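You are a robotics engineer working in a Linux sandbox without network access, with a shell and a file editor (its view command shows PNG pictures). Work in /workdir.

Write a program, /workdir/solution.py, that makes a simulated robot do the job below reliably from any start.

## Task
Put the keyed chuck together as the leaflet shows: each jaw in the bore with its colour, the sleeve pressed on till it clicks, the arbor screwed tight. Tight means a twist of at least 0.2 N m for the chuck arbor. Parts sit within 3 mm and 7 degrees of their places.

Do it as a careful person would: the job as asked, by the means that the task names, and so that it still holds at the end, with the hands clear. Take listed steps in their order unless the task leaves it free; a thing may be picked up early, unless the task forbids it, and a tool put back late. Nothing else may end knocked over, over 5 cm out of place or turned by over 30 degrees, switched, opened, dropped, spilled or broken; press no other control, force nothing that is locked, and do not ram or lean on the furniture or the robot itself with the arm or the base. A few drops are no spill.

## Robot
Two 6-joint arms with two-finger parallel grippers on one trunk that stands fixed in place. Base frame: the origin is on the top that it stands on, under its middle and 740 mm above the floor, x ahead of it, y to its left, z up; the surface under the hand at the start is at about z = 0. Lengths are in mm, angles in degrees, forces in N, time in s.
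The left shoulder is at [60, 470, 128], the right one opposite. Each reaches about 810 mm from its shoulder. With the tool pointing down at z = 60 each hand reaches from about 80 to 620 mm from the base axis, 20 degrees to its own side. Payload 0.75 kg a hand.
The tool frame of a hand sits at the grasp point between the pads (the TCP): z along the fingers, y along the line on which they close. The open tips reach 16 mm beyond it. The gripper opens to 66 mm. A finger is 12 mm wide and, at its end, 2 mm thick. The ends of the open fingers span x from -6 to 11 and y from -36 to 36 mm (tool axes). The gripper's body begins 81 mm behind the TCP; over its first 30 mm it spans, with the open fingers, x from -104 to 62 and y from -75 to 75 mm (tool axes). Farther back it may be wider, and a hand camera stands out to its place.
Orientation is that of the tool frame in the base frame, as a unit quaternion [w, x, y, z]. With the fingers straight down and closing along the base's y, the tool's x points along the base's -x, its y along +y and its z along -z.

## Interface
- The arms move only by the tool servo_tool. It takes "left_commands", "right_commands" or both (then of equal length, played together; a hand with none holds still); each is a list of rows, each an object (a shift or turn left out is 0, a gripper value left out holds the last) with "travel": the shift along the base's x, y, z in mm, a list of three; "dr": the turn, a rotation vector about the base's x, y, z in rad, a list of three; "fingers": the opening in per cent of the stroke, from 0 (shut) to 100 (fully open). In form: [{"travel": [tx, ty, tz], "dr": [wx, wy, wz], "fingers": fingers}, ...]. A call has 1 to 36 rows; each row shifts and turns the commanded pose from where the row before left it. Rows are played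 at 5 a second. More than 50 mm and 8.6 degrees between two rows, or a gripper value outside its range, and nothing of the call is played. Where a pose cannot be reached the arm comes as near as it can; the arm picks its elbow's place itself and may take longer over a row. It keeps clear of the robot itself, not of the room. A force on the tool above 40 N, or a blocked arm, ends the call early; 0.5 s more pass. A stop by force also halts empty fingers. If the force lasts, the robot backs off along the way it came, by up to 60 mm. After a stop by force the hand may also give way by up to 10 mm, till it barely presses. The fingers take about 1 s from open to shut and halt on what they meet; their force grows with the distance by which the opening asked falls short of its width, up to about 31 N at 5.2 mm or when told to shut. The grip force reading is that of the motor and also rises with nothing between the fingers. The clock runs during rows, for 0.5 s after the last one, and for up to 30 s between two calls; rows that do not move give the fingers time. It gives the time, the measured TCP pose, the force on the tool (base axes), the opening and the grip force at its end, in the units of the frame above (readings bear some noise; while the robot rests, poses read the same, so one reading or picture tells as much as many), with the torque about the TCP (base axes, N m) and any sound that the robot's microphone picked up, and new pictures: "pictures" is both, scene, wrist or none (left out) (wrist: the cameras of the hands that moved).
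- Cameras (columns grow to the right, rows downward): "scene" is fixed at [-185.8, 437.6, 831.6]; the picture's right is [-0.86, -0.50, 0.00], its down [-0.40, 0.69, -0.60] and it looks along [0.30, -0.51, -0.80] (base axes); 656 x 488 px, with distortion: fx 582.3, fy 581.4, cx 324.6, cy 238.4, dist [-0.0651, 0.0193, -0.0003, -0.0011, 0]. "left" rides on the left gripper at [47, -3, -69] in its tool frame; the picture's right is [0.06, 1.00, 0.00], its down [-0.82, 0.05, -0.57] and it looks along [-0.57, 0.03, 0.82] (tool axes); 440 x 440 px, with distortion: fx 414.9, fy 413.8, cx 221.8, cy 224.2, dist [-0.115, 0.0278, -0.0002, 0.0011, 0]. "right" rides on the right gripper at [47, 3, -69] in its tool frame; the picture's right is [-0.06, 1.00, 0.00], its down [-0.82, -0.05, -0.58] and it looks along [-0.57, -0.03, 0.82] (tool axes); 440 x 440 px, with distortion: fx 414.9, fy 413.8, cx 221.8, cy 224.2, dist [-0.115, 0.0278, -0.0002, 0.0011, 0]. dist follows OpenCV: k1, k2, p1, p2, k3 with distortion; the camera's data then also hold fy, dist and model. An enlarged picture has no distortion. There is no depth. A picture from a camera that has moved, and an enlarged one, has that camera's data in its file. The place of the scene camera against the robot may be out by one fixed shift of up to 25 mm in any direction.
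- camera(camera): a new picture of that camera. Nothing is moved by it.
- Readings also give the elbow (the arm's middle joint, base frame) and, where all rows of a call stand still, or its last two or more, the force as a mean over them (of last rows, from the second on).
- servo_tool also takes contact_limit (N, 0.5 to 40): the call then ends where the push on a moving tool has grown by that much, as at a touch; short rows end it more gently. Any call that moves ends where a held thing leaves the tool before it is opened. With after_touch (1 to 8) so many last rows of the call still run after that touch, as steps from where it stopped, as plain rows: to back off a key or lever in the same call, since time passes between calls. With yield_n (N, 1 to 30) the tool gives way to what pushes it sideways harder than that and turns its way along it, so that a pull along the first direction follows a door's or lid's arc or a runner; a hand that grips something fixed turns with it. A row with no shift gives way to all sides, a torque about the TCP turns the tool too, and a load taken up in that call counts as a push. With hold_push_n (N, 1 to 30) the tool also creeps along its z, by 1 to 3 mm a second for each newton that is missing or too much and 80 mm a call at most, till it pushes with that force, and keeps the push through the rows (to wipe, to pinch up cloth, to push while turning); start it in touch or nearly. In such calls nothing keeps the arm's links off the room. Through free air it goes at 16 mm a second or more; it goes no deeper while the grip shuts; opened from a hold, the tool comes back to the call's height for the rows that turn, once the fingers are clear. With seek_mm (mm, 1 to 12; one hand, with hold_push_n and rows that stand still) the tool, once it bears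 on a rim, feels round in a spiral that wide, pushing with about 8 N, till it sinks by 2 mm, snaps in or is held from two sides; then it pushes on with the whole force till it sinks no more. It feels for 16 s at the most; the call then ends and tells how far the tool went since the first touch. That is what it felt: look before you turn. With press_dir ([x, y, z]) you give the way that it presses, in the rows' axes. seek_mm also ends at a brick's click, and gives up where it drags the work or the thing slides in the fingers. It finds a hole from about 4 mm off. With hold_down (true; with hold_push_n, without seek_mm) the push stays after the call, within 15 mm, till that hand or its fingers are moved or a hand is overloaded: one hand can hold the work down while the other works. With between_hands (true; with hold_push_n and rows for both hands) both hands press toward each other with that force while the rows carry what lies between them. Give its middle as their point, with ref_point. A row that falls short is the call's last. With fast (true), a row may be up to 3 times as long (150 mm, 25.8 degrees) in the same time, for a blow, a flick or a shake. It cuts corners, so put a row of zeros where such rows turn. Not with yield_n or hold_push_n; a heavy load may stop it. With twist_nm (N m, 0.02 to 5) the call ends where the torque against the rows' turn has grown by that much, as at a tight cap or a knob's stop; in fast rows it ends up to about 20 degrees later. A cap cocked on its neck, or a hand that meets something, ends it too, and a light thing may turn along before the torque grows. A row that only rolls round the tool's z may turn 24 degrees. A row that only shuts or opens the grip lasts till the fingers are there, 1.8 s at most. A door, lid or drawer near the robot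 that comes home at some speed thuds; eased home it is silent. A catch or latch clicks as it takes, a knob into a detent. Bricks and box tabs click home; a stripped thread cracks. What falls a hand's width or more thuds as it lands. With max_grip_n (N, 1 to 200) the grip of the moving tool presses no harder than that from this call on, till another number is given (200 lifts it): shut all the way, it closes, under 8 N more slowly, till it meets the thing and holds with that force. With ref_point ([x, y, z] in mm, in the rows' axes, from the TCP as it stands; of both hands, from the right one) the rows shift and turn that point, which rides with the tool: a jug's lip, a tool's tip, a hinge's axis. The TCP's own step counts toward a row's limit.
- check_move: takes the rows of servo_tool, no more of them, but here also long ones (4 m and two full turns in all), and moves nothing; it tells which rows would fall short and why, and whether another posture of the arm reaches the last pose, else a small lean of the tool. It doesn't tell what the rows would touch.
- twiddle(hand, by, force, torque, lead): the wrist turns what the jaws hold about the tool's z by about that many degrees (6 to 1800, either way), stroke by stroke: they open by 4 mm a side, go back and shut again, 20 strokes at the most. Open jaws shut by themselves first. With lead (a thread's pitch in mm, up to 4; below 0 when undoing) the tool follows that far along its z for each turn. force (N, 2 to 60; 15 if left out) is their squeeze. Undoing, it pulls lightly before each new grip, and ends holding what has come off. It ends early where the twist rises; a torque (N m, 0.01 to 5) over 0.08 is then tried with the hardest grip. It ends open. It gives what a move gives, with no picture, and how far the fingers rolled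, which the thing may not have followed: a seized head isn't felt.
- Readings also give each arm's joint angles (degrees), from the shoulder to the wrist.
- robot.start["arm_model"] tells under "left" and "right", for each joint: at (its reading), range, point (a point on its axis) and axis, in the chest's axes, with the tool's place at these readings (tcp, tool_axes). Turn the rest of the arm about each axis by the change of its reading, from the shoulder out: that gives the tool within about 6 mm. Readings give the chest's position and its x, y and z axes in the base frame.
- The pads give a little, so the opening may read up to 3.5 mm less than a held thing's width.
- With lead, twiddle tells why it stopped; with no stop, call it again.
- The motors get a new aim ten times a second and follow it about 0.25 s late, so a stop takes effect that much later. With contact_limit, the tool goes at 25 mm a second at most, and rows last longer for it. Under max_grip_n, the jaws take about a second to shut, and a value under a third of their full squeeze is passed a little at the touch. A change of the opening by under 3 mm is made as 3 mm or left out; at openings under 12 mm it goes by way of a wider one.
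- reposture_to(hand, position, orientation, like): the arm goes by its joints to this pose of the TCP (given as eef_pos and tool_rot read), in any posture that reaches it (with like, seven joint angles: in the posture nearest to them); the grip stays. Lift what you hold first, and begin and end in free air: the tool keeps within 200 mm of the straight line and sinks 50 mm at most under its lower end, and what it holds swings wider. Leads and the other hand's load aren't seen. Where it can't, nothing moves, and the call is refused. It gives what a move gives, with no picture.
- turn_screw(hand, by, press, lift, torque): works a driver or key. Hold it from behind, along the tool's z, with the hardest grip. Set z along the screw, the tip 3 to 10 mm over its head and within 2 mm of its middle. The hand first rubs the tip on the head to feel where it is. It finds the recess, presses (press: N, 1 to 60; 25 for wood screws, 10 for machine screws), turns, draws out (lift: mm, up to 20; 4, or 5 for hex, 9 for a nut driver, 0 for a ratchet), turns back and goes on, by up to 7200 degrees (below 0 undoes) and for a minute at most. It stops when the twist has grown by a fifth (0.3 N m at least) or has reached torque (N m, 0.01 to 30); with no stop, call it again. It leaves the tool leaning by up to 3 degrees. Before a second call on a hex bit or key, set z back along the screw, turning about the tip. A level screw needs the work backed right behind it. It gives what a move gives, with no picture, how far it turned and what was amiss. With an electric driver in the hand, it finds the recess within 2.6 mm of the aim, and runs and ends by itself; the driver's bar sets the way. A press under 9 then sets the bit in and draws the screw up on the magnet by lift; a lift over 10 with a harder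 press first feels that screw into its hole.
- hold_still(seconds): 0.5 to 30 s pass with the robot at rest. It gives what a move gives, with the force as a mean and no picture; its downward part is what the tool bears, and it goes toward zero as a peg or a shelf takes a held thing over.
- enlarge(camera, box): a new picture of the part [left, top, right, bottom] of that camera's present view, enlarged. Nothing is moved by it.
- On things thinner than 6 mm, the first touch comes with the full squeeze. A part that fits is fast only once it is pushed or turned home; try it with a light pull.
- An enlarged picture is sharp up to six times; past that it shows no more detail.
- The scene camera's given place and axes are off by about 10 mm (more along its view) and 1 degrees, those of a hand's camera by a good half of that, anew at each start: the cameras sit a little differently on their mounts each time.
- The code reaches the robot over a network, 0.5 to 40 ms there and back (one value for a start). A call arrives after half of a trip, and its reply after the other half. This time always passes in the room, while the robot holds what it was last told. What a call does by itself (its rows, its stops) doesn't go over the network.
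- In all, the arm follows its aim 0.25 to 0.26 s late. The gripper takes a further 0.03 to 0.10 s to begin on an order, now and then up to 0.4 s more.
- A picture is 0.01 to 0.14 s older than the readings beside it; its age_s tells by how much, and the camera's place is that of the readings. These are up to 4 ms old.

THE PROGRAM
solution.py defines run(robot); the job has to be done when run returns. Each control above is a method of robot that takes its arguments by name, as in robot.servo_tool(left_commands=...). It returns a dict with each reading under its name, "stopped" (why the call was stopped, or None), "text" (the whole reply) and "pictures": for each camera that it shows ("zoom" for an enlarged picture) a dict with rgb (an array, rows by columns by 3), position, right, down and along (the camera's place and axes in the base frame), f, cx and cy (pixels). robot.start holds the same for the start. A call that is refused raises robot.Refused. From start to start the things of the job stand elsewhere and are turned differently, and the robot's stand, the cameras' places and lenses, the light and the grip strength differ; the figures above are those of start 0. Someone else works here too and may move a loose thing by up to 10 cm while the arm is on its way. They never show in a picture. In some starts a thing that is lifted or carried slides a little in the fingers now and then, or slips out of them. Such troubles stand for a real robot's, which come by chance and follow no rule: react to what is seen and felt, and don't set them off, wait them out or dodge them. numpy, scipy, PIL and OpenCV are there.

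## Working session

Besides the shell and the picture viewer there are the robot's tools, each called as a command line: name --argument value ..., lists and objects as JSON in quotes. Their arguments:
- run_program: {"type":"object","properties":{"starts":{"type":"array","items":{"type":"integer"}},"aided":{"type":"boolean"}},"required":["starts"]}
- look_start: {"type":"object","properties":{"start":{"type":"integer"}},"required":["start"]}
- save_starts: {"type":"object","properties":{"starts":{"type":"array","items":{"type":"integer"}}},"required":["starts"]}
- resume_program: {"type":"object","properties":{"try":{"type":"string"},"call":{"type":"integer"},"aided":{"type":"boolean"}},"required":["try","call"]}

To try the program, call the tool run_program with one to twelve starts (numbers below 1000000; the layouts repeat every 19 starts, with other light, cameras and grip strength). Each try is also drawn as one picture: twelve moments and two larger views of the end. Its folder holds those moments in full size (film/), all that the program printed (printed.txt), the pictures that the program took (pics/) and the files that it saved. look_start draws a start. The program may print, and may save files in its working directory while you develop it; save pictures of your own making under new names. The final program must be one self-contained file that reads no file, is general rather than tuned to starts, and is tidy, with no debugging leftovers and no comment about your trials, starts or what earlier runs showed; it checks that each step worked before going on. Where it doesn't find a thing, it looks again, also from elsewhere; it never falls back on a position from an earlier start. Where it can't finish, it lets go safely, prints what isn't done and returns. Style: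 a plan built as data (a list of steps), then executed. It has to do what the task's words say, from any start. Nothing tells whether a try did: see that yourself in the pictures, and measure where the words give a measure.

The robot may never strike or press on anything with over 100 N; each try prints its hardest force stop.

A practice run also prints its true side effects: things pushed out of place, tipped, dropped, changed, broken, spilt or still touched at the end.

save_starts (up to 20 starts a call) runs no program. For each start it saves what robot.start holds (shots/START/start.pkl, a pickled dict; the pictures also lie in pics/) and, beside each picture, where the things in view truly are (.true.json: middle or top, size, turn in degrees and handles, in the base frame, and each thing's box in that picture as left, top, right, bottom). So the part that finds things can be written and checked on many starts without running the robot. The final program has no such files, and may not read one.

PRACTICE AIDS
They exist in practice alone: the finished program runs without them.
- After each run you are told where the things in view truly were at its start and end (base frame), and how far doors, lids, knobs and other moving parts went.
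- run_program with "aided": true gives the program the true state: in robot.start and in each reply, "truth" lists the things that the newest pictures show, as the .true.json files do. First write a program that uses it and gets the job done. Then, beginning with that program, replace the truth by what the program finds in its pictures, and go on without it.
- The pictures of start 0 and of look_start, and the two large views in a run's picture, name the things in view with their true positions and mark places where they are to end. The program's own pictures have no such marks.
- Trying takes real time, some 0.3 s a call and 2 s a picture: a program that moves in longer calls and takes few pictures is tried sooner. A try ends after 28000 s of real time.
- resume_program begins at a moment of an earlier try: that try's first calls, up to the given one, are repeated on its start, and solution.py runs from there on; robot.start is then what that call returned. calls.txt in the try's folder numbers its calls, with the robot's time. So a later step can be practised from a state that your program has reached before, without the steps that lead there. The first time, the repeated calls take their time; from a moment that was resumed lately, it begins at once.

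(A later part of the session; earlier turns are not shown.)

```bash
cd /workdir; cat src/g_world.py
```

```text
# ---------------------------------------------------------------- the parts, their grasps and their ways into the chuck

Grasp = collections.namedtuple('Grasp', 'pose site width cost final')


def grasps_at(sites, width, depths, final=True, extra=0, best=8, aside=2.5, step=7.5):
    """Grasps about sites whose y is the line of closing, at all pitches, with the site at several spots on the pads.

    At a pitch of 35, the camera looks down the site's z. Only a `final` grasp will do for fitting the part.
    """
    return [Grasp(site @ turn(Y, pitch) @ DOWN @ shift(-x, 0, -depth), site[:3, 3], width,
                  extra + final * min(abs(pitch - best) / 30, 2) ** 2 + abs(x) / 4 + (depth - depths[0]) / 2, final)
            for site in sites for pitch in np.arange(180, -180, -step) for depth in depths for x in sorted({0, -aside, aside})]


def jaw_grasps():
    grasps = grasps_at([shift(0, 0, 48)], 9, (10, 13.5)) + grasps_at([shift(0, 0, 46)], 9, (14.5,), extra=5, aside=3.5)
    slants = [angle(grasp.pose[:3, :3] @ (-.51, 0, .86), -Z) for grasp in grasps]
    grasps = [grasp._replace(cost=grasp.cost + 3 * ramp(slant, 22, 4) + 2 * (slant > 48)) for grasp, slant in zip(grasps, slants)]
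    askew = [shift(0, 0, z) @ turn(X, skew) for z in (14, 30, 46) for skew in (-20, 0, 20)]
    return grasps + grasps_at(askew, 10, (14,), False, 4, aside=3.5, step=15)


def overhang(grip):
    """How far the fingers stand out beyond the end faces of a nut half, with the grip at this pose in the half's frame."""
    pads = np.vstack([finger_corners(48, depth, side)[::2] for depth in (0, 5, 10) for side in (1, -1)])
    return -apply(grip, pads)[:, 0].min()


def half_grasps():
    def wall(roll):
        return [turn(Z, at) @ shift(22.7, 0, 6.5) @ turn(Y, 7 + roll) @ turn(Z, flip) for at in range(-75, 76, 15) for flip in (-90, 90)]

    across = [shift(3, 0, 6) @ turn(Z, flip) for flip in (0, 180)]
    askew = [shift(1.2, 0, 6) @ turn(Z, flip + skew) for flip in (0, 180) for skew in (-6, 6)]
    faces = [turn(Z, at) @ shift(22.7, 0, 5) @ turn(X, flip) for at in (-76, 76) for flip in (-90, 90)]
    final = grasps_at(across, 49, (12, 13.5), aside=2) + grasps_at(askew, 49, (12.5,), extra=3)
    return ([grasp._replace(cost=grasp.cost + 3 * ramp(overhang(grasp.pose), 3.5, 9)) for grasp in final] + grasps_at(faces, 10, (12, 14), False, 3)
            + grasps_at(wall(0), 3.8, (13,), False, 1.5, step=10) + grasps_at(wall(-15) + wall(15), 4.2, (13,), False, 5, step=12))


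def arbor_grasps():
    faces = [shift(9.5, 0, 22) @ turn(Y, 90) @ turn(Z, flip) for flip in (-90, 90)]
    shank = [grasp for grasp in grasps_at([shift(0, 0, 42), shift(0, 0, 48)], 12, (11, 13.5), False, 2, aside=0, step=12)
             if ARBOR.distance(apply(grasp.pose, hand_points(20)[0])).min() > 3]
    return grasps_at([shift(0, 0, 22)], 26, (8, 11, 13.5), best=35) + shank + grasps_at(faces, 16, (13.5,), False, 3, step=180)


class Part:
    """A loose part. `seats` are its places in the body's frame; `way` gives its offsets from a seat, far to near.

    It is aimed to within `play`, pushed in with `push`, and may stop `short` of the way's end.
    """

    def __init__(self, name, kind, shape, grasps, seats, way, play, push, short=2, force=200, side='left'):
        self.name, self.kind, self.shape, self.grasps, self.seats, self.way = name, kind, shape, grasps, seats, way
        self.play, self.push, self.short, self.force, self.side = play, push, short, force, side
        self.pose, self.seat, self.on_body, self.fast = None, None, None, False
        self.leads, self.last_y = [], 245 * SIDES[side]
        self.spins = np.array([turn(Z, spin) for spin in (range(0, 360, 10) if shape.round else [0])])

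    def middle(self):
        return apply(self.pose, self.shape.middle)

    def astray(self):
        """How far the part is from its seat, in mm and degrees."""
        off = inv(self.seat) @ self.on_body
        return norm(apply(off, self.shape.middle) - self.shape.middle), angle(off[:3, 2], Z) if self.shape.round else gap(off, np.eye(4))[1]


def nut_seats(yaw):
    return [shift(0, 0, COLLAR) @ turn(Z, yaw + side) for side in (0, 180)]


def make_parts():
    parts = []
    for colour, azimuth in BORES.items():
        seat = turn(Z, azimuth) @ shift(BORE_RADIUS, 0, COLLAR) @ turn(Y, BORE_LEAN) @ shift(0, 0, -33)
        parts.append(Part(colour + ' jaw', 'jaw', jaw_shape(colour), jaw_grasps(), [seat],
                          [shift(6, 0, 49), shift(.6, 0, 37), shift(0, 0, 16)], 1, 5, short=4))
    for name in ('first nut half', 'second nut half'):
        parts.append(Part(name, 'half', HALF, half_grasps(), nut_seats(0),
                          [shift(17, 0, 25), shift(14, 0, 2.5), shift(.6, 0, 1.5)], .9, 5, force=12))
    parts.append(Part('sleeve', 'sleeve', SLEEVE, grasps_at([shift(0, 0, 26)], 55, (9,), best=22), [shift(0, 0, FLANGE + .5)],
                      [shift(0, 0, 49), shift(0, 0, 18.5), shift(0, 0, 5)], .7, 12, short=3, side='right'))
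    parts.append(Part('back ring', 'ring', RING, grasps_at([shift(0, 0, 2.5)], 32, (13.5, 15), best=15), [shift(0, 0, SHOULDER)],
                      [shift(0, 0, 16), shift(0, 0, 6.5), shift(0, 0, 1.5)], .5, 8, side='right'))
    parts.append(Part('arbor', 'arbor', ARBOR, arbor_grasps(), [shift(0, 0, SPIGOT - 13.7)],
                      [shift(0, 0, 28), shift(0, 0, 16.5), shift(0, 0, 7.5)], .5, 6, side='right'))
    return parts


# How a part that has been let go may lie off its seat.
STRAYS = {
    'jaw': [shift(0, 0, z) for z in range(0, 31, 3)],
    'half': [shift(x, y, 0) @ turn(Z, yaw) for x, y, yaw in lattice((-1, 2, 5, 8), (-3, 0, 3), (-12, 0, 12))],
    'sleeve': [shift(0, 0, z) for z in range(0, 21, 4)],
    'ring': [shift(0, 0, z) for z in (0, 2.5, 5)],
    'arbor': [shift(0, 0, z) for z in range(0, 16, 3)],
}


def column(profile):
    top = max(z for _, z in profile)
    return Shape([], [], [Lathe([(0, 0), *profile, (0, top)])], (0, 0, top / 2), np.hypot(profile[0][0], top / 2))


ZONE = 113


def base_zones(radius):
    return [(column([(radius, 0), (radius, 82), (60, 100)]), shift(60, 470 * side, 0)) for side in SIDES.values()]


class World:
    """What is known to stand on the table, and the zones round the arms' bases that the robot keeps its hands out of."""

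    def __init__(self):
        self.parts, self.body = make_parts(), None
        post, base = column([(52, 0), (52, 42), (36, 42), (36, 120), (12, 330)]), column([(104, 0), (104, 18), (66, 18), (66, 170)])
        self.fixed = {'post': (post, np.eye(4)), 'left base': (base, shift(60, 470, 0)), 'right base': (base, shift(60, -470, 0))}
        self.zones = base_zones(ZONE)

    def part(self, name):
        return next(part for part in self.parts if part.name == name)

    def halves(self):
        return [part for part in self.parts if part.kind == 'half']

    def move_body(self, pose):
        self.body = pose
        for part in self.parts:
            if part.on_body is not None:
                part.pose = pose @ part.on_body

    def fitted(self, body):
        return [(part.shape, body @ part.on_body) for part in self.parts if part.on_body is not None]

    def things(self, *skip):
        body = [(BODY, self.body)] if self.body is not None and BODY not in skip else []
        fixed = [thing for thing in self.fixed.values() if thing[0] not in skip]
        return [*fixed, *body, *((p.shape, p.pose) for p in self.parts if p.pose is not None and p not in skip)]

    def holders(self, part):
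        """The poses in which a part stands in the holes, or on the peg, of the boards."""
        spots = {'jaw': [('left board', (x, 45, 9)) for x in (-55, 0, 55)], 'ring': [('right board', (48, -40, 17))],
                 'arbor': [('right board', (10, 45, 11))]}
        return [self.fixed[board][1] @ shift(spot) for board, spot in spots.get(part.kind, ())]

    def free_spot(self, part, y):
        """A flat place about this y, on the table or on a board, with as much room round it as can be had."""
        spots = lattice(np.arange(130, 291, 10), np.arange(max(y - 180, -380), min(y + 180, 380) + 1, 10), (0, 9))
        ground, air = rings((1, 3), (14, 3), (26, 3), (36, 3), pitch=9), rings((20, 26), (40, 26), (60, 26), (100, 190), pitch=14)
        flat = np.abs(self.clearance(spots[:, None] + ground, part) - 3).max(1) < 1
        room = self.clearance(spots[:, None] + air, part).min(1)
        return spots[(100 * flat + np.minimum(room, 17) - norm(spots - (205, y, 0), axis=1) / 15).argmax()]

    def clearance(self, points, *skip, far=25, zones=()):
        """Each point's distance from the table and from the things on it, up to `far`."""
        flat = points.reshape(-1, 3)
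        clear = np.minimum(flat[:, 2], far)
        for shape, pose in (*self.things(*skip), *zones):
            offset = flat - apply(pose, shape.middle)
            near = np.flatnonzero(np.einsum('ij,ij->i', offset, offset) < (shape.reach + far) ** 2)
            if len(near):
                clear[near] = np.minimum(clear[near], shape.distance(apply(inv(pose), flat[near])))
        return clear.reshape(points.shape[:-1])

    def room(self, poses, points, *skip, zones=()):
        """The least clearance of the points when carried to each of a stack of poses."""
        least = [self.clearance(points @ np.swapaxes(some[:, :3, :3], 1, 2) + some[:, None, :3, 3], *skip, zones=zones).min(1)
                 for some in np.array_split(poses, 1 + len(poses) // 400) if len(some)]
        return np.concatenate([np.zeros(0), *least])

    def hand_room(self, poses, width, *skip):
        """Clearance of a hand at each pose; its bulk is kept farther off than its fingers."""
        fingers, bulk = (self.room(poses, points, *skip, zones=self.zones) for points in hand_points(round(width)))
        return np.minimum(fingers, bulk - 3)

    def load_room(self, hand, poses, width):
        """Clearance of a hand, together with what it holds, at each pose."""
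        room = self.hand_room(poses, width)
        return room if hand.held is None else np.minimum(room, self.room(poses @ hand.hold, hand.held.shape.points))

    def grounded(self, part, pose):
        """The pose, laid flat if it nearly is, and raised or lowered onto what bears the part."""
        for held in self.holders(part):
            if gap(pose, held)[0] < 4 and angle(pose[:3, 2], Z) < 8:
                return shift(0, 0, held[2, 3] - pose[2, 3]) @ frame(align(pose[:3, 2], Z)[:3, :3] @ pose[:3, :3], pose[:3, 3])
        up = Z * np.sign(pose[2, 2])
        if angle(pose[:3, 2], up) < 6:
            middle = apply(pose, part.shape.middle)
            pose = shift(middle) @ align(pose[:3, 2], up) @ shift(-middle) @ pose
        rises = np.arange(-5, 5.1, .25)
        free = self.room(np.array([shift(0, 0, rise) @ pose for rise in rises]), part.shape.points, part) > -.2
        return shift(0, 0, rises[free.argmax()]) @ pose if free.any() and not free[0] else pose

    def merit(self, part, match):
        """The quality of a match, less for a pose that floats above, or sinks into, whatever could bear it."""
        points = apply(match.pose, part.shape.points)
        clear = self.clearance(points, part)
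        if part.kind in ('jaw', 'arbor') and match.pose[2, 2] > .7:
            clear = np.where(part.shape.points[:, 2] < 24, np.maximum(clear, 0), clear)
        return quality(match) * (1 - .5 * ramp(abs(clear.min()), 2.5, 8))


# ---------------------------------------------------------------- planning

NEVER = 1e6
SIDE_Y = 260


def pose_costs(world, hand, poses, widths, *skip, need=.8):
    """What it costs to have the hand at each pose with its fingers at each of the widths.

    `need` is the least room that will do, in mm for the hand and in degrees for the joints.
    """
    q = hand.joints(poses)
    margin = hand.margin(q)
    cost = np.where((margin > need) & (poses[:, 2, 2] < -.3), 6 * ramp(margin, 5, -5) + hand.misgivings(q), NEVER)
    for width in widths:
        live = np.flatnonzero(cost < NEVER)
        room = world.hand_room(poses[live], width, *skip)
        cost[live] += np.where(room > need, 16 * ramp(room, 4, -4) ** 2 + ramp(room, 12, 0), NEVER)
    return cost / len(widths)


def opening(width):
    return min(width + 13, STROKE)


def upright_frame(part, pose):
    """The same pose of a round part, spun so that its own y lies level."""
    if not part.shape.round or abs(pose[2, 2]) > .9999:
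        return pose
    return pose @ turn(Z, heading(pose[2, :2]))


def reach_costs(world, hand, part, pose, grasps, need=.4):
    """For each grasp, the cost of taking or leaving the part lying in this pose, and the best pose of the grip."""
    spun = upright_frame(part, pose) @ part.spins
    grips = (spun[None] @ np.array([grasp.pose for grasp in grasps])[:, None]).reshape(-1, 4, 4)
    widths, cost = np.repeat([grasp.width for grasp in grasps], len(spun)), np.full(len(grips), NEVER)
    for width in {part.grasps[0].width} if part.kind == 'jaw' and pose[2, 2] > .9 else set(widths):
        live = np.flatnonzero((widths == width) & (np.abs(grips[:, 2, 1]) < .75) & (grips[:, 2, 2] < -.5))
        cost[live] = pose_costs(world, hand, grips[live], (opening(width), width), part, need=need)
        live = live[cost[live] < NEVER / 9]
        cost[live] += pose_costs(world, hand, grips[live] @ shift(0, 0, -30), (opening(width),), part, need=need) / 2
    cost = (cost + 3 * (1 + grips[:, 2, 2]) + 4 * grips[:, 2, 1] ** 2).reshape(len(grasps), -1)
    return cost.min(1), grips.reshape(len(grasps), -1, 4, 4)[np.arange(len(grasps)), cost.argmin(1)]


def free_seats(world, part):
    return [seat for seat in part.seats if not any(other.seat is not None and other is not part and other.kind == part.kind
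                                                   and np.allclose(other.seat, seat) for other in world.parts)]


def seat_costs(world, hand, part, grasps, need=.3):
    """For each grasp, the cost of bringing the part into the chuck, with the best seat and spin."""
    options = [(seat, spin) for seat in free_seats(world, part) for spin in part.spins]
    holds = np.array([grasp.pose for grasp in grasps])[:, None]
    cost = np.repeat([0 if grasp.final else NEVER for grasp in grasps], len(options)).astype(float)
    width = next((grasp.width for grasp in grasps if grasp.final), 0)
    twin = world.halves() if part.kind == 'half' else []
    for offset, back, extra in ((part.way[-1], 0, 4), (part.way[-1], 25, 4), (part.way[0], 0, 0)):
        poses = (np.array([world.body @ seat @ offset @ spin for seat, spin in options])[None] @ holds).reshape(-1, 4, 4)
        live = np.flatnonzero(cost < NEVER / 9)
        cost[live] += pose_costs(world, hand, poses[live] @ shift(0, 0, -back), (width + extra,), part, *twin, need=need) / 2
    cost += 3 * (1 + poses[:, 2, 2]) + np.abs(hand.joints(poses)[:, 5]) / 150
    cost = cost.reshape(len(grasps), -1)
    return cost.min(1), [options[k] for k in cost.argmin(1)]


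def choose_nut_seats(world, hands):
    """Turns the split of the nut from its place as little as it takes for the hands to bring both halves."""
    half, options = copy.copy(world.halves()[0]), []
    grasps = [grasp for grasp in half.grasps if grasp.final and grasp.pose[2, 2] < -.75]
    for yaw in (0, 15, -15, 30, -30, 45, -45, 60, -60):
        if options and min(options)[0] < abs(yaw) / 6 + 3:
            break
        cost = abs(yaw) / 6
        for seat in nut_seats(yaw):
            half.seats = [seat]
            cost += min((seat_costs(world, hand, half, grasps)[0] + [grasp.cost for grasp in grasps]).min() + 12 * (name != half.side)
                        for name, hand in hands.items())
        options.append((cost, yaw))
    for half in world.halves():
        half.seats = nut_seats(min(options)[1])


def resting_places(world, hand, part, y, slant=0, like=()):
    """Poses in which a part can be laid down about this y, the same side up as in the poses `like`.

    With a `slant` (up to 1) they are tipped toward the way the part is held, and it is left to fall flat by itself.
    """
    ups = {'jaw': [X], 'half': [Z, -X], 'sleeve': [Z, X], 'ring': [Z], 'arbor': [X]}[part.kind]
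    ups = [unit((1 - slant) * up - slant * hand.hold[2, :3]) if slant else up
           for up in ups if all(angle(up, pose[2, :3]) < 30 for pose in like)]
    spot, taken = world.free_spot(part, y), [other.pose for other in world.parts if other.pose is not None]
    holes = [hole for hole in world.holders(part) if part.kind == 'jaw' and all(gap(hole, other)[0] > 15 for other in taken)]
    poses = sum(ways_to_lie(part.shape, [(up, 0) for up in ups], 30), [])
    return holes + [shift(spot - apply(pose, part.shape.middle) * (1, 1, 0)) @ pose for pose in poses]


def laying_grip(world, hand, wished):
    """The pose of the grip that lays its part down in a wished pose, or else as nearly flat as the hand can."""
    choices = [(rest[1, 3], slant, [rest]) for rest in wished for slant in (0, .2)]
    choices += [(SIDE_Y * hand.side, slant) for slant in (0, .25, .5, .75, 1)]
    for places in itertools.chain([wished], (resting_places(world, hand, hand.held, *choice) for choice in choices)):
        options = [reach_costs(world, hand, hand.held, rest, [hand.grasp._replace(pose=inv(hand.hold))], -1.4) for rest in places]
        cost, grip = min(((cost[0], grips[0]) for cost, grips in options), key=lambda option: option[0], default=(NEVER, None))
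        if cost < NEVER / 9:
            return grip
    raise Trouble('the %s cannot be laid down as it is held' % hand.held.name)


Move = collections.namedtuple('Move', 'cost hand grasp grip rests')


def easiest_move(world, hands, part):
    """The easiest way to take a part, to be laid down again wherever it can go; None if there is no way."""
    for need in (0, -2.5):
        moves = [Move(cost + grasp.cost, hand, grasp, grip, []) for hand in hands
                 for grasp, cost, grip in zip(part.grasps, *reach_costs(world, hand, part, part.pose, part.grasps, need))]
        move = min(moves, key=lambda move: move.cost)
        if move.cost < NEVER / 9:
            return move
    return None


def best_move(world, hands, part, need=.4):
    """How to take a part next: for the chuck at once or, where that is awkward, to be laid down at `rests` first.

    What no hand can do alone is handed over by way of a place between the arms.
    """
    detour, grasps, moves, able = 7, part.grasps, [], []
    own = np.array([grasp.cost for grasp in grasps])
    fitting = functools.cache(lambda hand: own + seat_costs(world, hand, part, grasps)[0])
    for hand in hands:
        now, grips = reach_costs(world, hand, part, part.pose, grasps, need)
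        if now.min() < NEVER / 9:
            now += 3 * (hand.side * part.middle()[1] < 0)
            k = (now + fitting(hand)).argmin()
            moves.append(Move(now[k] + fitting(hand)[k], hand, grasps[k], grips[k], None))
            able.append((hand, now + own, grips))
    for shared, (hand, now, grips) in itertools.product((False, True), able):
        if min(move.cost for move in moves) < (NEVER / 9 if shared else min(now) + min(fitting(hand)) + detour):
            continue
        takers = [hand] + [other for other in hands if shared and other is not hand]
        places = resting_places(world, hand, part, 0 if shared else SIDE_Y * hand.side)
        reach = np.hstack([[reach_costs(world, taker, part, place, grasps)[0] for place in places] for taker in takers])
        value = (reach + np.concatenate([fitting(taker) for taker in takers])).min(1)
        for _ in range(2):
            value = np.minimum(value, (reach + np.tile(own, len(takers)) + (reach + value[:, None]).min(0)).min(1) + detour)
        total = now + reach[:, :len(grasps)] + value[:, None] + detour
        j, k = np.unravel_index(total.argmin(), total.shape)
        moves.append(Move(total[j, k], hand, grasps[k], grips[k], [places[j]]))
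    moves = [move for move in moves if move.cost < NEVER / 9]
    if moves:
        return min(moves, key=lambda move: move.cost)
    return best_move(world, hands, part, -1.2) if need > 0 else easiest_move(world, hands, part)


def allowed_move(plan, world, hands, part):
    """The move that `plan` finds, with the zones round the bases widened or narrowed till the robot agrees to it."""
    world = copy.copy(world)
    for radius in (ZONE, ZONE + 5, ZONE + 10, ZONE + 15, ZONE + 22, ZONE - 7, ZONE - 15):
        world.zones = base_zones(radius)
        move = plan(world, hands.values(), part)
        if move and move.hand.may_go(move.grip, opening(move.grasp.width) + 5):
            return move
    raise Trouble('no hand can take the %s' % part.name)


def best_orbit(world, hands, centre, depth, widths, skip, sweeps, bias=np.zeros_like):
    """The hand, and its grips from first to last in the frame of `centre`, for turning something about that frame's z.

    `sweeps` lists turns in degrees with what each costs; `bias` gives the cost of beginning at each azimuth.
    """
    azimuths, leans, options = np.arange(0, 360, 5), np.arange(-50, 51, 5), []

    def grip(azimuth, lean):
        return turn(Z, azimuth) @ turn(Y, lean) @ DOWN @ shift(0, 0, -depth)

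    poses = centre @ np.array([grip(azimuth, lean) for lean, azimuth in lattice(leans, azimuths)])
    for name, hand in hands.items():
        cost = (pose_costs(world, hand, poses, widths, *skip, need=.2) + 5 * (1 + poses[:, 2, 2])
                + pose_costs(world, hand, poses @ shift(0, 0, -25), widths[:1], *skip, need=.2) / 2).reshape(len(leans), -1)
        cost[np.abs(leans) > 40] += 5
        for sweep, extra in sweeps:
            steps = np.int32(np.sign(sweep)) * np.arange(2 + int(abs(sweep) / 5 - .1))
            total = np.max([np.roll(cost, -step, 1) for step in steps], 0) + bias(azimuths) + extra + (hand.side * hand.pose[1, 3] > 370)
            i, k = np.unravel_index(total.argmin(), total.shape)
            options.append((total[i, k], name, leans[i], azimuths[k], sweep))
    cost, name, lean, azimuth, sweep = min(options)
    if cost >= NEVER / 9:
        raise Trouble('no hand can turn round the chuck')
    return hands[name], np.array([grip(azimuth + gone, lean) for gone in np.linspace(0, sweep, 2 + int(abs(sweep) / 7.5))])


def overhead(x, y, z, lean=35):
    """A pose of the grip; with this lean, the camera looks straight down."""
    return shift(x, y, z) @ turn(Y, lean) @ DOWN


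def route(world, hand, goal, width=None):
    """Joint waypoints to a pose, backed off and lifted at both ends as far as it takes to pass clear of everything."""
    width = max(hand.width, width or 0)

    def room(corners):
        """The clearance along a path, and the degrees gone."""
        path = np.vstack([np.linspace(a, b, 2 + int(np.abs(a - b).max() / 2)) for a, b in zip(corners, corners[1:])])
        poses = np.array([hand.pose_at(q) for q in path])
        allowed = hand.margin(path) > min(-1.5, hand.margin(hand.q) - .2)
        return np.where(allowed, world.load_room(hand, poses, width), -NEVER), np.r_[0, np.cumsum(np.abs(np.diff(path, axis=0)).max(1))]

    def free(corners, berth=12):
        clear, gone = room(corners)
        first, last = (end - 1 - .3 * abs(end) for end in clear[[0, -1]])
        return clear[-1] > -NEVER and (clear >= np.minimum(berth, np.minimum(first + gone / 2, last + (gone[-1] - gone) / 2))).all()

    def near(pose):
        return np.clip(hand.joints(pose), JOINT_LOW, JOINT_HIGH)

    def backed_off(pose):
        for distance, way in itertools.product((0, 20, 40, 65), (-pose[:3, 2], Z, pose[:3, 0], -pose[:3, 0])):
            corners = [hand.joints(pose), near(shift(distance * way) @ pose)]
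            if room(corners)[0][-1] > 20 and free(corners):
                return hand.pose_at(corners[1])
        return pose

    if hand.margin(hand.joints(goal)) < -1.5:
        raise Trouble('a pose is out of reach')
    inner, outer = overhead(180, 180 * hand.side, 270, 20), overhead(200, 360 * hand.side, 260, 15)
    for berth, back, via in itertools.product((12, 6), (False, True), ([], [inner], [outer], [outer, inner], [inner, outer])):
        ends = [backed_off(pose) if back else pose for pose in (hand.pose, goal)]
        for lift in (0, 15, 30, 50, 75, 105, 140):
            floor = min(pose[2, 3] for pose in ends) + lift
            lifted = [shift(0, 0, max(floor - pose[2, 3], lift / 3)) @ pose for pose in ends if lift]
            corners = [*map(near, ends[:back] + lifted[:1] + via + lifted[1:] + ends[1:1 + back]), hand.joints(goal)]
            if free([hand.q, *corners], berth):
                return corners
    hand.balks.append(hand.joints(goal))
    raise Trouble('no free way for the %s arm' % hand.name)


def viewpoint(world, hand, target, distance, tilt, unlike=(), skip=()):
    """A free pose of the grip that shows the target from about this tilt, and from another side than `unlike`."""
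    cameras = np.array([shift(target) @ turn(Z, azimuth) @ turn(Y, lean) @ turn(Z, roll - azimuth - 90) @ DOWN @ shift(0, 0, -distance)
                        for lean in (0, 12, 24, 36, 48) for azimuth in range(0, 360 if lean else 1, 30) for roll in range(0, 360, 30)])
    poses = cameras @ inv(hand.eye)
    q = hand.joints(poses)
    cost = (np.abs(np.degrees(np.arccos(np.clip(-cameras[:, 2, 2], -1, 1))) - tilt) / 8 + np.abs(q - hand.q).max(1) / 45
            + 2 * (1 + poses[:, 2, 2]) + NEVER * (hand.margin(q) < 2) + 2 * ramp(q[:, 2], 70, 40) + hand.misgivings(q))
    for view in unlike:
        cost += 8 * ramp(norm(cameras[:, :3, 2] - unit(target - view.pose[:3, 3]), axis=1), .6, 0)
    around = target + lattice(*[(-8, 8)] * 2, [4])
    best, options = np.argsort(cost)[:min(np.sum(cost < NEVER), 300)], []
    for k, clear in zip(best, world.hand_room(poses[best], STROKE)):
        if clear > 14 and len(options) < 50:
            hidden = sum(shape.hides(apply(inv(pose), around), apply(inv(pose), cameras[k, :3, 3])).sum()
                         for shape, pose in world.things(*skip))
            options.append((cost[k] + hidden + 2 * ramp(clear, 22, 14), k))
    if not options:
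        raise Trouble('no place from which the %s hand can look' % hand.name)
    return poses[min(options)[1]]
```

```bash
cd /workdir; cat src/f_hand.py src/e_find.py
```

```text
# ---------------------------------------------------------------- one arm with its gripper and camera

STROKE = 66
REAR_ROOM = {'left': 190, 'right': 114}
DOWN = frame(np.diag([-1., 1, -1]))


class Trouble(Exception):
    """Something did not go as planned; the step is taken up again from what is seen."""


def read_pose(reply, name):
    w, x, y, z = reply[name + '_tool_rot']
    return frame(Rotation.from_quat([x, y, z, w]).as_matrix(), reply[name + '_eef_pos'])


def camera_pose(picture):
    axes = np.array([picture['right'], picture['down'], picture['along']]).T
    return frame(Rotation.from_matrix(axes).as_matrix(), picture['position'])


def row_between(a, b, count=1):
    """The row that, played so many times, takes the tool from one pose to the other."""
    return {'travel': ((b - a)[:3, 3] / count).tolist(), 'dr': (rotvec(b @ inv(a)) / count).tolist()}


class Hand:
    """Works in true poses of the grip, whose frame is tied to the fingertips as the camera sees them.

    A moving joint trails its command by the friction band; `slack` is how far it trails now.
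    """
    SPRINGS, BAND = np.radians([260, 260, 300, 55, 55, 30]), np.array([.15, .64, .3, .2, .22, .15])
    SAG = np.array([0, .1, .09, .3, .1, 0])

    def __init__(self, robot, name):
        self.robot, self.name, self.side = robot, name, SIDES[name]
        mount = inv(read_pose(robot.start, name)) @ camera_pose(robot.start['pictures'][name])
        self.model, self.eye = ArmModel(self.side, mount), mount
        self.slack, self.held, self.hold, self.heard, self.balks = np.zeros(6), None, None, '', []
        self.read(robot.start)

    def read(self, reply):
        self.q = joints_for(self.side, read_pose(reply, self.name))
        self.width, self.reply = reply[self.name + '_width'], reply

    @property
    def pose(self):
        return self.pose_at(self.q)

    def pose_at(self, q):
        return self.model.camera(q) @ inv(self.eye)

    def joints(self, pose):
        return self.model.readings(pose @ self.eye, exact=pose.ndim == 2)

    def margin(self, q):
        """How many degrees keep the joints from their limits, and the upper arm from the wall behind it."""
        rear = -UPPER_ARM[2] * np.sin(np.radians(q[..., :2])).prod(-1)
        return np.minimum(joint_margin(q), (REAR_ROOM[self.name] - rear) / 4)

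    def reachable(self, pose):
        """The pose, leant about the fingertips as little as it takes to keep the joints within their ranges."""
        tips = apply(pose, 12 * Z)
        poses = np.array([turn(axis, lean, tips) @ pose for lean in range(9) for axis in (Y, self.side * -X, -Y, self.side * X)])
        return poses[(self.margin(self.joints(poses)) > -.6).argmax()]

    def misgivings(self, q):
        """A cost for joint angles near those at which something went wrong."""
        return sum(3 * ramp(np.abs(q - balk).max(-1), 22, 6) for balk in self.balks)

    def slopes(self, point):
        """Turn (rad) and shift of a point of the grip, per degree of each joint."""
        _, frames, axes = chain(self.side, self.q)
        return twists(shift(apply(self.pose, point)), axes, frames[:, :3, 3])

    def order(self, q):
        """The tool pose to be commanded for the arm to sag to these joint angles."""
        return chain(self.side, q - self.SAG * weight_torques(self.side, q))[0]

    def may_go(self, pose, width):
        """Whether the robot lets the hand come to a pose from behind, or would keep it off the arm's base."""
        if norm((pose[:3, 3] - shoulder(self.side))[:2]) > 200:
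            return True
        behind = self.joints(pose @ shift(0, 0, -40))
        poses = [self.order(q) for q in (*np.linspace(self.q, behind, 4), self.joints(pose))]
        rows = [{**row_between(a, b), 'fingers': min(100 * width / STROKE, 100)} for a, b in zip(poses, poses[1:])]
        return 'fall short' not in self.robot.check_move(**{self.name + '_commands': rows})['text']

    def send(self, commands, fingers=None, **options):
        """Plays joint commands as rows; tells whether all of them were played."""
        rows, last = [], self.order(self.q + self.slack)
        for command in commands:
            pose = self.order(command)
            distance, degrees = gap(pose, last)
            count = 1 + int(max(distance / 49, degrees / 8.4))
            rows += count * [row_between(last, pose, count)]
            last = pose
        if fingers is not None:
            rows[:1] = [{**(rows[0] if rows else {}), 'fingers': float(np.clip(100 * fingers / STROKE, 0, 100))}]
        aim = commands[-1] if len(commands) else self.q + self.slack
        for first in range(0, len(rows), 36):
            self.read(self.robot.servo_tool(**{self.name + '_commands': rows[first:first + 36]}, pictures='none', **options))
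            self.heard += self.reply['text'].lower()
            if self.reply['stopped'] or 'out of reach' in self.reply['text']:
                self.slack = np.zeros(6)
                return False
        self.slack = aim - self.q
        return True

    def play(self, path, pace=35, touching=False, push=None, **options):
        """Follows joint waypoints at `pace` mm a row, allowing for friction. Unless `touching`, the way is to be free.

        `push` is a (force, point of the grip) that builds up on the way.
        """
        steps, start = [self.q], self.q
        if self.margin(np.array(path)).min() < min(-1.6, self.margin(self.q) - .5):
            raise Trouble('a pose is out of reach')
        for goal in path:
            distance, degrees = gap(chain(self.side, steps[-1])[0], chain(self.side, goal)[0])
            count = 1 + int(max(distance, degrees * 5, np.abs(goal - steps[-1]).max() * 5) / pace)
            steps += list(np.linspace(steps[-1], goal, count + 1)[1:])
        if pace > 10 and len(steps) > 2:
            steps[-1:] = [goal + share * (steps[-2] - goal) for share in (.4, .12, 0)]
        lead, turned, commands = np.zeros(6), self.q, []
        load = np.zeros(6) if push is None else np.degrees(self.slopes(push[1])[3:].T @ push[0]) / 1000 / self.SPRINGS
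        for i, q in enumerate(steps[1:], 1):
            moving = np.abs(q - turned) > .04
            lead, turned = np.where(moving, np.sign(q - turned) * self.BAND, lead), np.where(moving, q, turned)
            commands.append(q + lead + load * i / (len(steps) - 1))
        whole = self.send(commands + commands[-1:] * 2 + [goal + load], **options)
        if not touching:
            if not whole:
                self.balks.append(goal)
                raise Trouble('the %s arm was stopped: %s' % (self.name, self.reply['stopped'] or 'out of reach'))
            self.slack = np.clip(self.slack, -self.BAND, self.BAND) / 2 * (np.abs(self.q - start).max() < 3)
        return whole

    def straight(self, *poses, step=8):
        """Joint waypoints along straight lines from here through the poses."""
        path, last = [], self.pose
        for pose in poses:
            count = 1 + int(max(gap(pose, last)) / step)
            path += [self.joints(blend(last, pose, k / count)) for k in range(1, count + 1)]
            last = pose
        return path

    def miss(self, pose, point):
        return apply(pose, point) - apply(self.pose, point)

    def settle(self, pose, point=(0, 0, 10), within=.6, tries=9, weights=(1, 1, .5)):
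        """Nudges the joints till a point of the grip is where the pose puts it; returns how far off it stays.

        A joint that moves at all slips by a little more or less than asked, so as few are moved as will do.
        A hand that comes no nearer is held up by something, and stops pushing.
        """
        scale, offs, strain = np.r_[np.degrees([.45] * 3), weights], [0, 0], np.zeros(6)
        for left in range(tries, -1, -1):
            error = scale * np.r_[rotvec(pose @ inv(self.pose)), self.miss(pose, point)]
            offs.append(norm(error[3:]))
            if min(offs[-3:]) > max(2.5, .6 * offs[-3]):
                self.slack += strain
                self.relax()
                break
            if not left or offs[-1] < within * (1 if left > 3 else 1.5) and norm(error[:3]) < .75:
                break
            options, slopes = [], scale[:, None] * self.slopes(point)
            for moved in itertools.islice(itertools.product((0, 1), repeat=6), 1, None):
                some = slopes * moved
                step = np.linalg.solve(some.T @ some + .03 * np.eye(6), some.T @ error)
                options.append((np.sum((error - some @ step) ** 2) + np.sum((.16 * some) ** 2), step.tolist()))
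            goal = self.q + min(options)[1]
            self.play([goal], pace=9)
            strain += goal - self.q - self.slack
        return offs[-1]

    def relax(self):
        """Takes off whatever push is left."""
        self.send([self.q])

    def take(self, part, grasp, hold):
        self.held, self.grasp, self.hold, self.first_hold, self.clarity = part, grasp, hold, hold, 0

    def lost_hold(self):
        return self.width < max(self.grasp.width - 5, .8)

    def spread(self, width):
        self.send([], fingers=width, max_grip_n=200)

    def squeeze(self, force):
        self.send([], fingers=0, max_grip_n=force)

    def look(self):
        return self.view_in(self.robot.camera(camera=self.name), self.name)

    def enlarge(self, view, point, radius):
        """An enlarged view of what lies round a point in the present one."""
        half = min(view.focal[0] * radius / norm(point - view.pose[:3, 3]), 150)
        middle = np.clip(view.project(point), half, view.size - 1 - half)
        return self.view_in(self.robot.enlarge(camera=self.name, box=np.int32([*(middle - half), *(middle + half)]).tolist()), 'zoom')

    def view_in(self, reply, name):
        picture, self.heard = reply['pictures'][name], self.heard + reply['text'].lower()
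        view = View(picture, None)
        view.hand, view.picture, view.width = self, picture, self.width
        view.q = joints_for(self.side, camera_pose(picture) @ inv(self.model.mount))
        return self.place_view(view)

    def place_view(self, view):
        """Sets a view's pose and covers by what is now known of the arm."""
        view.grip = self.pose_at(view.q)
        view.pose, view.covers = view.grip @ self.eye, [(fingers_shape(view.width), view.grip)]
        return view


# ---------------------------------------------------------------- finding things in pictures


def quality(match):
    return match.share * (.55 + .45 * match.paint)


def find_fingers(pictures, mount, width):
    """The camera's pose in the frame of the grip, from pictures that all show the same empty fingers."""
    view = View({**pictures[0], 'rgb': np.max([picture['rgb'] for picture in pictures], 0)}, mount)
    fingers = fingers_shape(width)
    pose = view.slide(fingers, np.eye(4), 110, scales=np.arange(.7, 1.35, .012))
    match = fit([view], fingers, shift(pose[:3, 3]), (.7, 8), reaches=(8, 6, 4, 3, 2, 2), slop=(.001, .001))
    return inv(match.pose) @ mount, match.share


def find_body(view, covers=lambda pose: ()):
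    """The chuck body, from any two of the coloured marks on its stand and collar."""
    marks = [(colour, apply(turn(Z, azimuth), radius * X), view.at_height(blob, z) - z * Z)
             for colour, azimuth in BORES.items() for radius, z in ((DOT_RADIUS, STAND_TOP), (22.4, COLLAR))
             for blob in view.blobs(colour, 15, 2500)]
    guesses = []
    for (one, a, seen_a), (other, b, seen_b) in itertools.combinations(marks, 2):
        if one != other and abs(norm(seen_a - seen_b) / norm(a - b) - 1) < .17:
            middle = (seen_a + seen_b) / 2
            middle += (middle + 30 * Z - view.pose[:3, 3]) * (norm(a - b) / norm(seen_a - seen_b) - 1)
            pose = shift(middle) @ turn(Z, heading(seen_b - seen_a) - heading(b - a)) @ shift(-(a + b) / 2)
            guesses.append(fit([view], BODY, pose, (5, 12), covers(pose), (8, 5)))
    guesses = [fit([view], BODY, guess.pose, (5, 12), covers(guess.pose), (10, 7, 5, 3, 2, 2))
               for guess in sorted(guesses, key=quality)[-3:]]
    return max(guesses, key=quality, default=None)


def distinct(view, edges, pose):
    """The edges' pixels and normals, with weights that count edges only once where they crowd or run along a finger."""
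    uv, normal = view.normals(edges, pose)
    crowd = np.exp(-np.sum((uv[:, None] - np.r_[uv, view.finger_edges]) ** 2, axis=2) / 12)
    return uv, normal, 1 / crowd.sum(1)


def evidence(view, shape, hold):
    """How much of a picture speaks for a part being held in this way, less how much speaks against it."""
    pose = view.grip @ hold
    edges, paint = view.outline(shape, pose), view.painted(shape, pose)
    return distinct(view, edges, pose)[2] @ (view.agreement(edges, pose) - .3) + (paint - .6).sum() / 4 if len(edges) else 0


def fit_hold(view, shape, hold, guess=None, spread=((1.5, 4, 1.5), (1.5, 1, 1))):
    match = fit([view], shape, view.grip @ hold, spread, reaches=(6, 4, 3, 2), axes=view.grip[:3, :3], slop=(.01, .05),
                guess=None if guess is None else view.grip @ guess)
    return inv(view.grip) @ match.pose


def find_hold(view, shape, hold, site):
    """The likeliest pose of a held part that may have slid, or pivoted about its site, between the flat pads."""
    slides, guesses = lattice(np.arange(-14, 14.1, .7), [0], np.arange(-4, 4.)), []
    for pitch, depth in lattice(range(-36, 37, 4), (-4, 4, 12, 20)):
        trial = shift(0, 0, depth) @ turn(Y, pitch, apply(hold, site)) @ hold
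        edges = view.outline(shape, view.grip @ trial)
        if len(edges):
            _, normal, weights = distinct(view, edges, view.grip @ trial)
            uv = view.project(apply(view.grip, apply(trial, edges[:, :3]) + slides[:, None]))
            u, v = np.int32(np.clip(uv + .5, 0, view.size - 1)).T
            score = weights @ (view.facing[direction_bins(normal)[:, None], v, u] - .12)
            guesses.append((score.max(), shift(slides[score.argmax()]) @ trial))
    guesses.sort(key=lambda guess: -guess[0])
    holds = [fit_hold(view, shape, guess, spread=((.3, 6, .3), (3, .5, 3))) for _, guess in guesses[:12]]
    return fit_hold(view, shape, max([hold, *holds], key=functools.partial(evidence, view, shape)))


def split_turn(views, ring, covers):
    """By how many degrees the slit between two closed nut halves is turned from the ring's y; 0 unless it shows clearly."""
    faces = ((24.5, 0, 1), (24.5, 0, 8), 24), ((23.5, 0, 10), (22.2, 0, 10), 6), ((21.7, 0, 9), (19.7, 0, 1), 24)
    profile, twists, marks = np.vstack([np.linspace(*face) for face in faces]), np.arange(-22, 22.1, .25), 0
    covers = [*covers, *((HALF, ring @ turn(Z, yaw)) for yaw in (0, 90, 180, 270))]
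    for view, side in itertools.product(views, (90, -90)):
        points = np.array([apply(ring @ turn(Z, side + twist), profile) for twist in twists])
        uv, shown = view.project(points), view.shows(points.reshape(-1, 3), covers).reshape(points.shape[:2])
        across, along = unit(np.gradient(uv, axis=0)), np.gradient(uv, axis=1)
        length = np.minimum(np.abs(across[..., 0] * along[..., 1] - across[..., 1] * along[..., 0]), 1.3)
        tone = ndimage.uniform_filter1d(sample(view.tone, uv), 3, axis=1)
        bend = ramp(norm(ndimage.gaussian_filter1d(tone, 2, axis=0, order=2), axis=2), .003, .02)
        marks += (bend * length * ndimage.minimum_filter(shown, (13, 3))).sum(1)
    marks = ndimage.gaussian_filter1d(marks, 8)
    best = twists[marks.argmax()]
    return best if marks.max() > 2 * marks[np.abs(twists - best) > 7].max() else 0


def find_flat(views, shape, box, covers, yaws=range(0, 360, 3)):
    """A large thing that stands flat on the table."""
    poses = sum(Chart(views, box, 2 + shape.reach / 200).peaks(shape, [[turn(Z, yaw) for yaw in yaws[k::4]] for k in range(4)], 3, 3), [])
    return max((fit(views, shape, pose, ((1, 1, 3), 5), covers, slop=(.7, 3)) for pose in poses), key=quality)


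def resting(shape, up, floor=0):
    """The pose in which the shape's own direction `up` points up and its lowest point is on the floor."""
    pose = align(unit(np.array(up, float)), Z)
    return shift(0, 0, floor - apply(pose, shape.points)[:, 2].min()) @ pose


def leaning(tilt, azimuth=0):
    return apply(turn(Z, azimuth) @ turn(Y, tilt), Z)


def ways_to_lie(shape, ways, step):
    """All poses to be searched: each (up, floor) at each turn about the vertical."""
    return [[turn(Z, yaw) @ pose for yaw in range(0, 1 if shape.round and abs(pose[2, 2]) > .999 else 360, step)]
            for pose in (resting(shape, up, floor) for up, floor in ways)]


def find_part(chart, shape, groups, covers, merit, places, each, allowed=True):
    """Matches for a part at different places, the best first."""
    matches = []
    for guesses in chart.peaks(shape, groups, places, each, allowed):
        middle = apply(guesses[0], shape.middle)
        around = middle + lattice(*[(-14, 14)] * 2, [0])
        views = sorted(chart.views, key=lambda view: norm(view.pose[:3, 3] - middle) - 50 * view.shows(around, []).sum())[:4]
        rough = sorted((fit(views, shape, pose, (12, 5), covers, (5, 3)) for pose in guesses), key=merit, reverse=True)
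        matches.append(max((fit(views, shape, match.pose, (12, 5), covers, (4, 3, 2, 2)) for match in rough[:1 + each // 3]), key=merit))
    return sorted(matches, key=merit, reverse=True)


def rests(kind, floors):
    """The ways in which a kind of part comes to rest, as (up, floor)."""
    level, propped = {
        'jaw': ((0, 78, 90, 102), [(leaning(tilt), 0) for tilt in (64, 116)]),
        'half': ((0, 90, 180, 270), [(leaning(tilt, azimuth), 0) for tilt in (20, 38, 160) for azimuth in range(0, 360, 60)]),
        'sleeve': ((0, 90, 180), [(leaning(16), 0)]),
        'ring': ((0, 18), [(Z, 17)]),
        'arbor': ((0, 30, 60, 79, 90, 104), []),
    }[kind]
    return [(leaning(tilt), floor) for tilt in level for floor in floors] + propped


FLOORS = (0, 9, 20)
```

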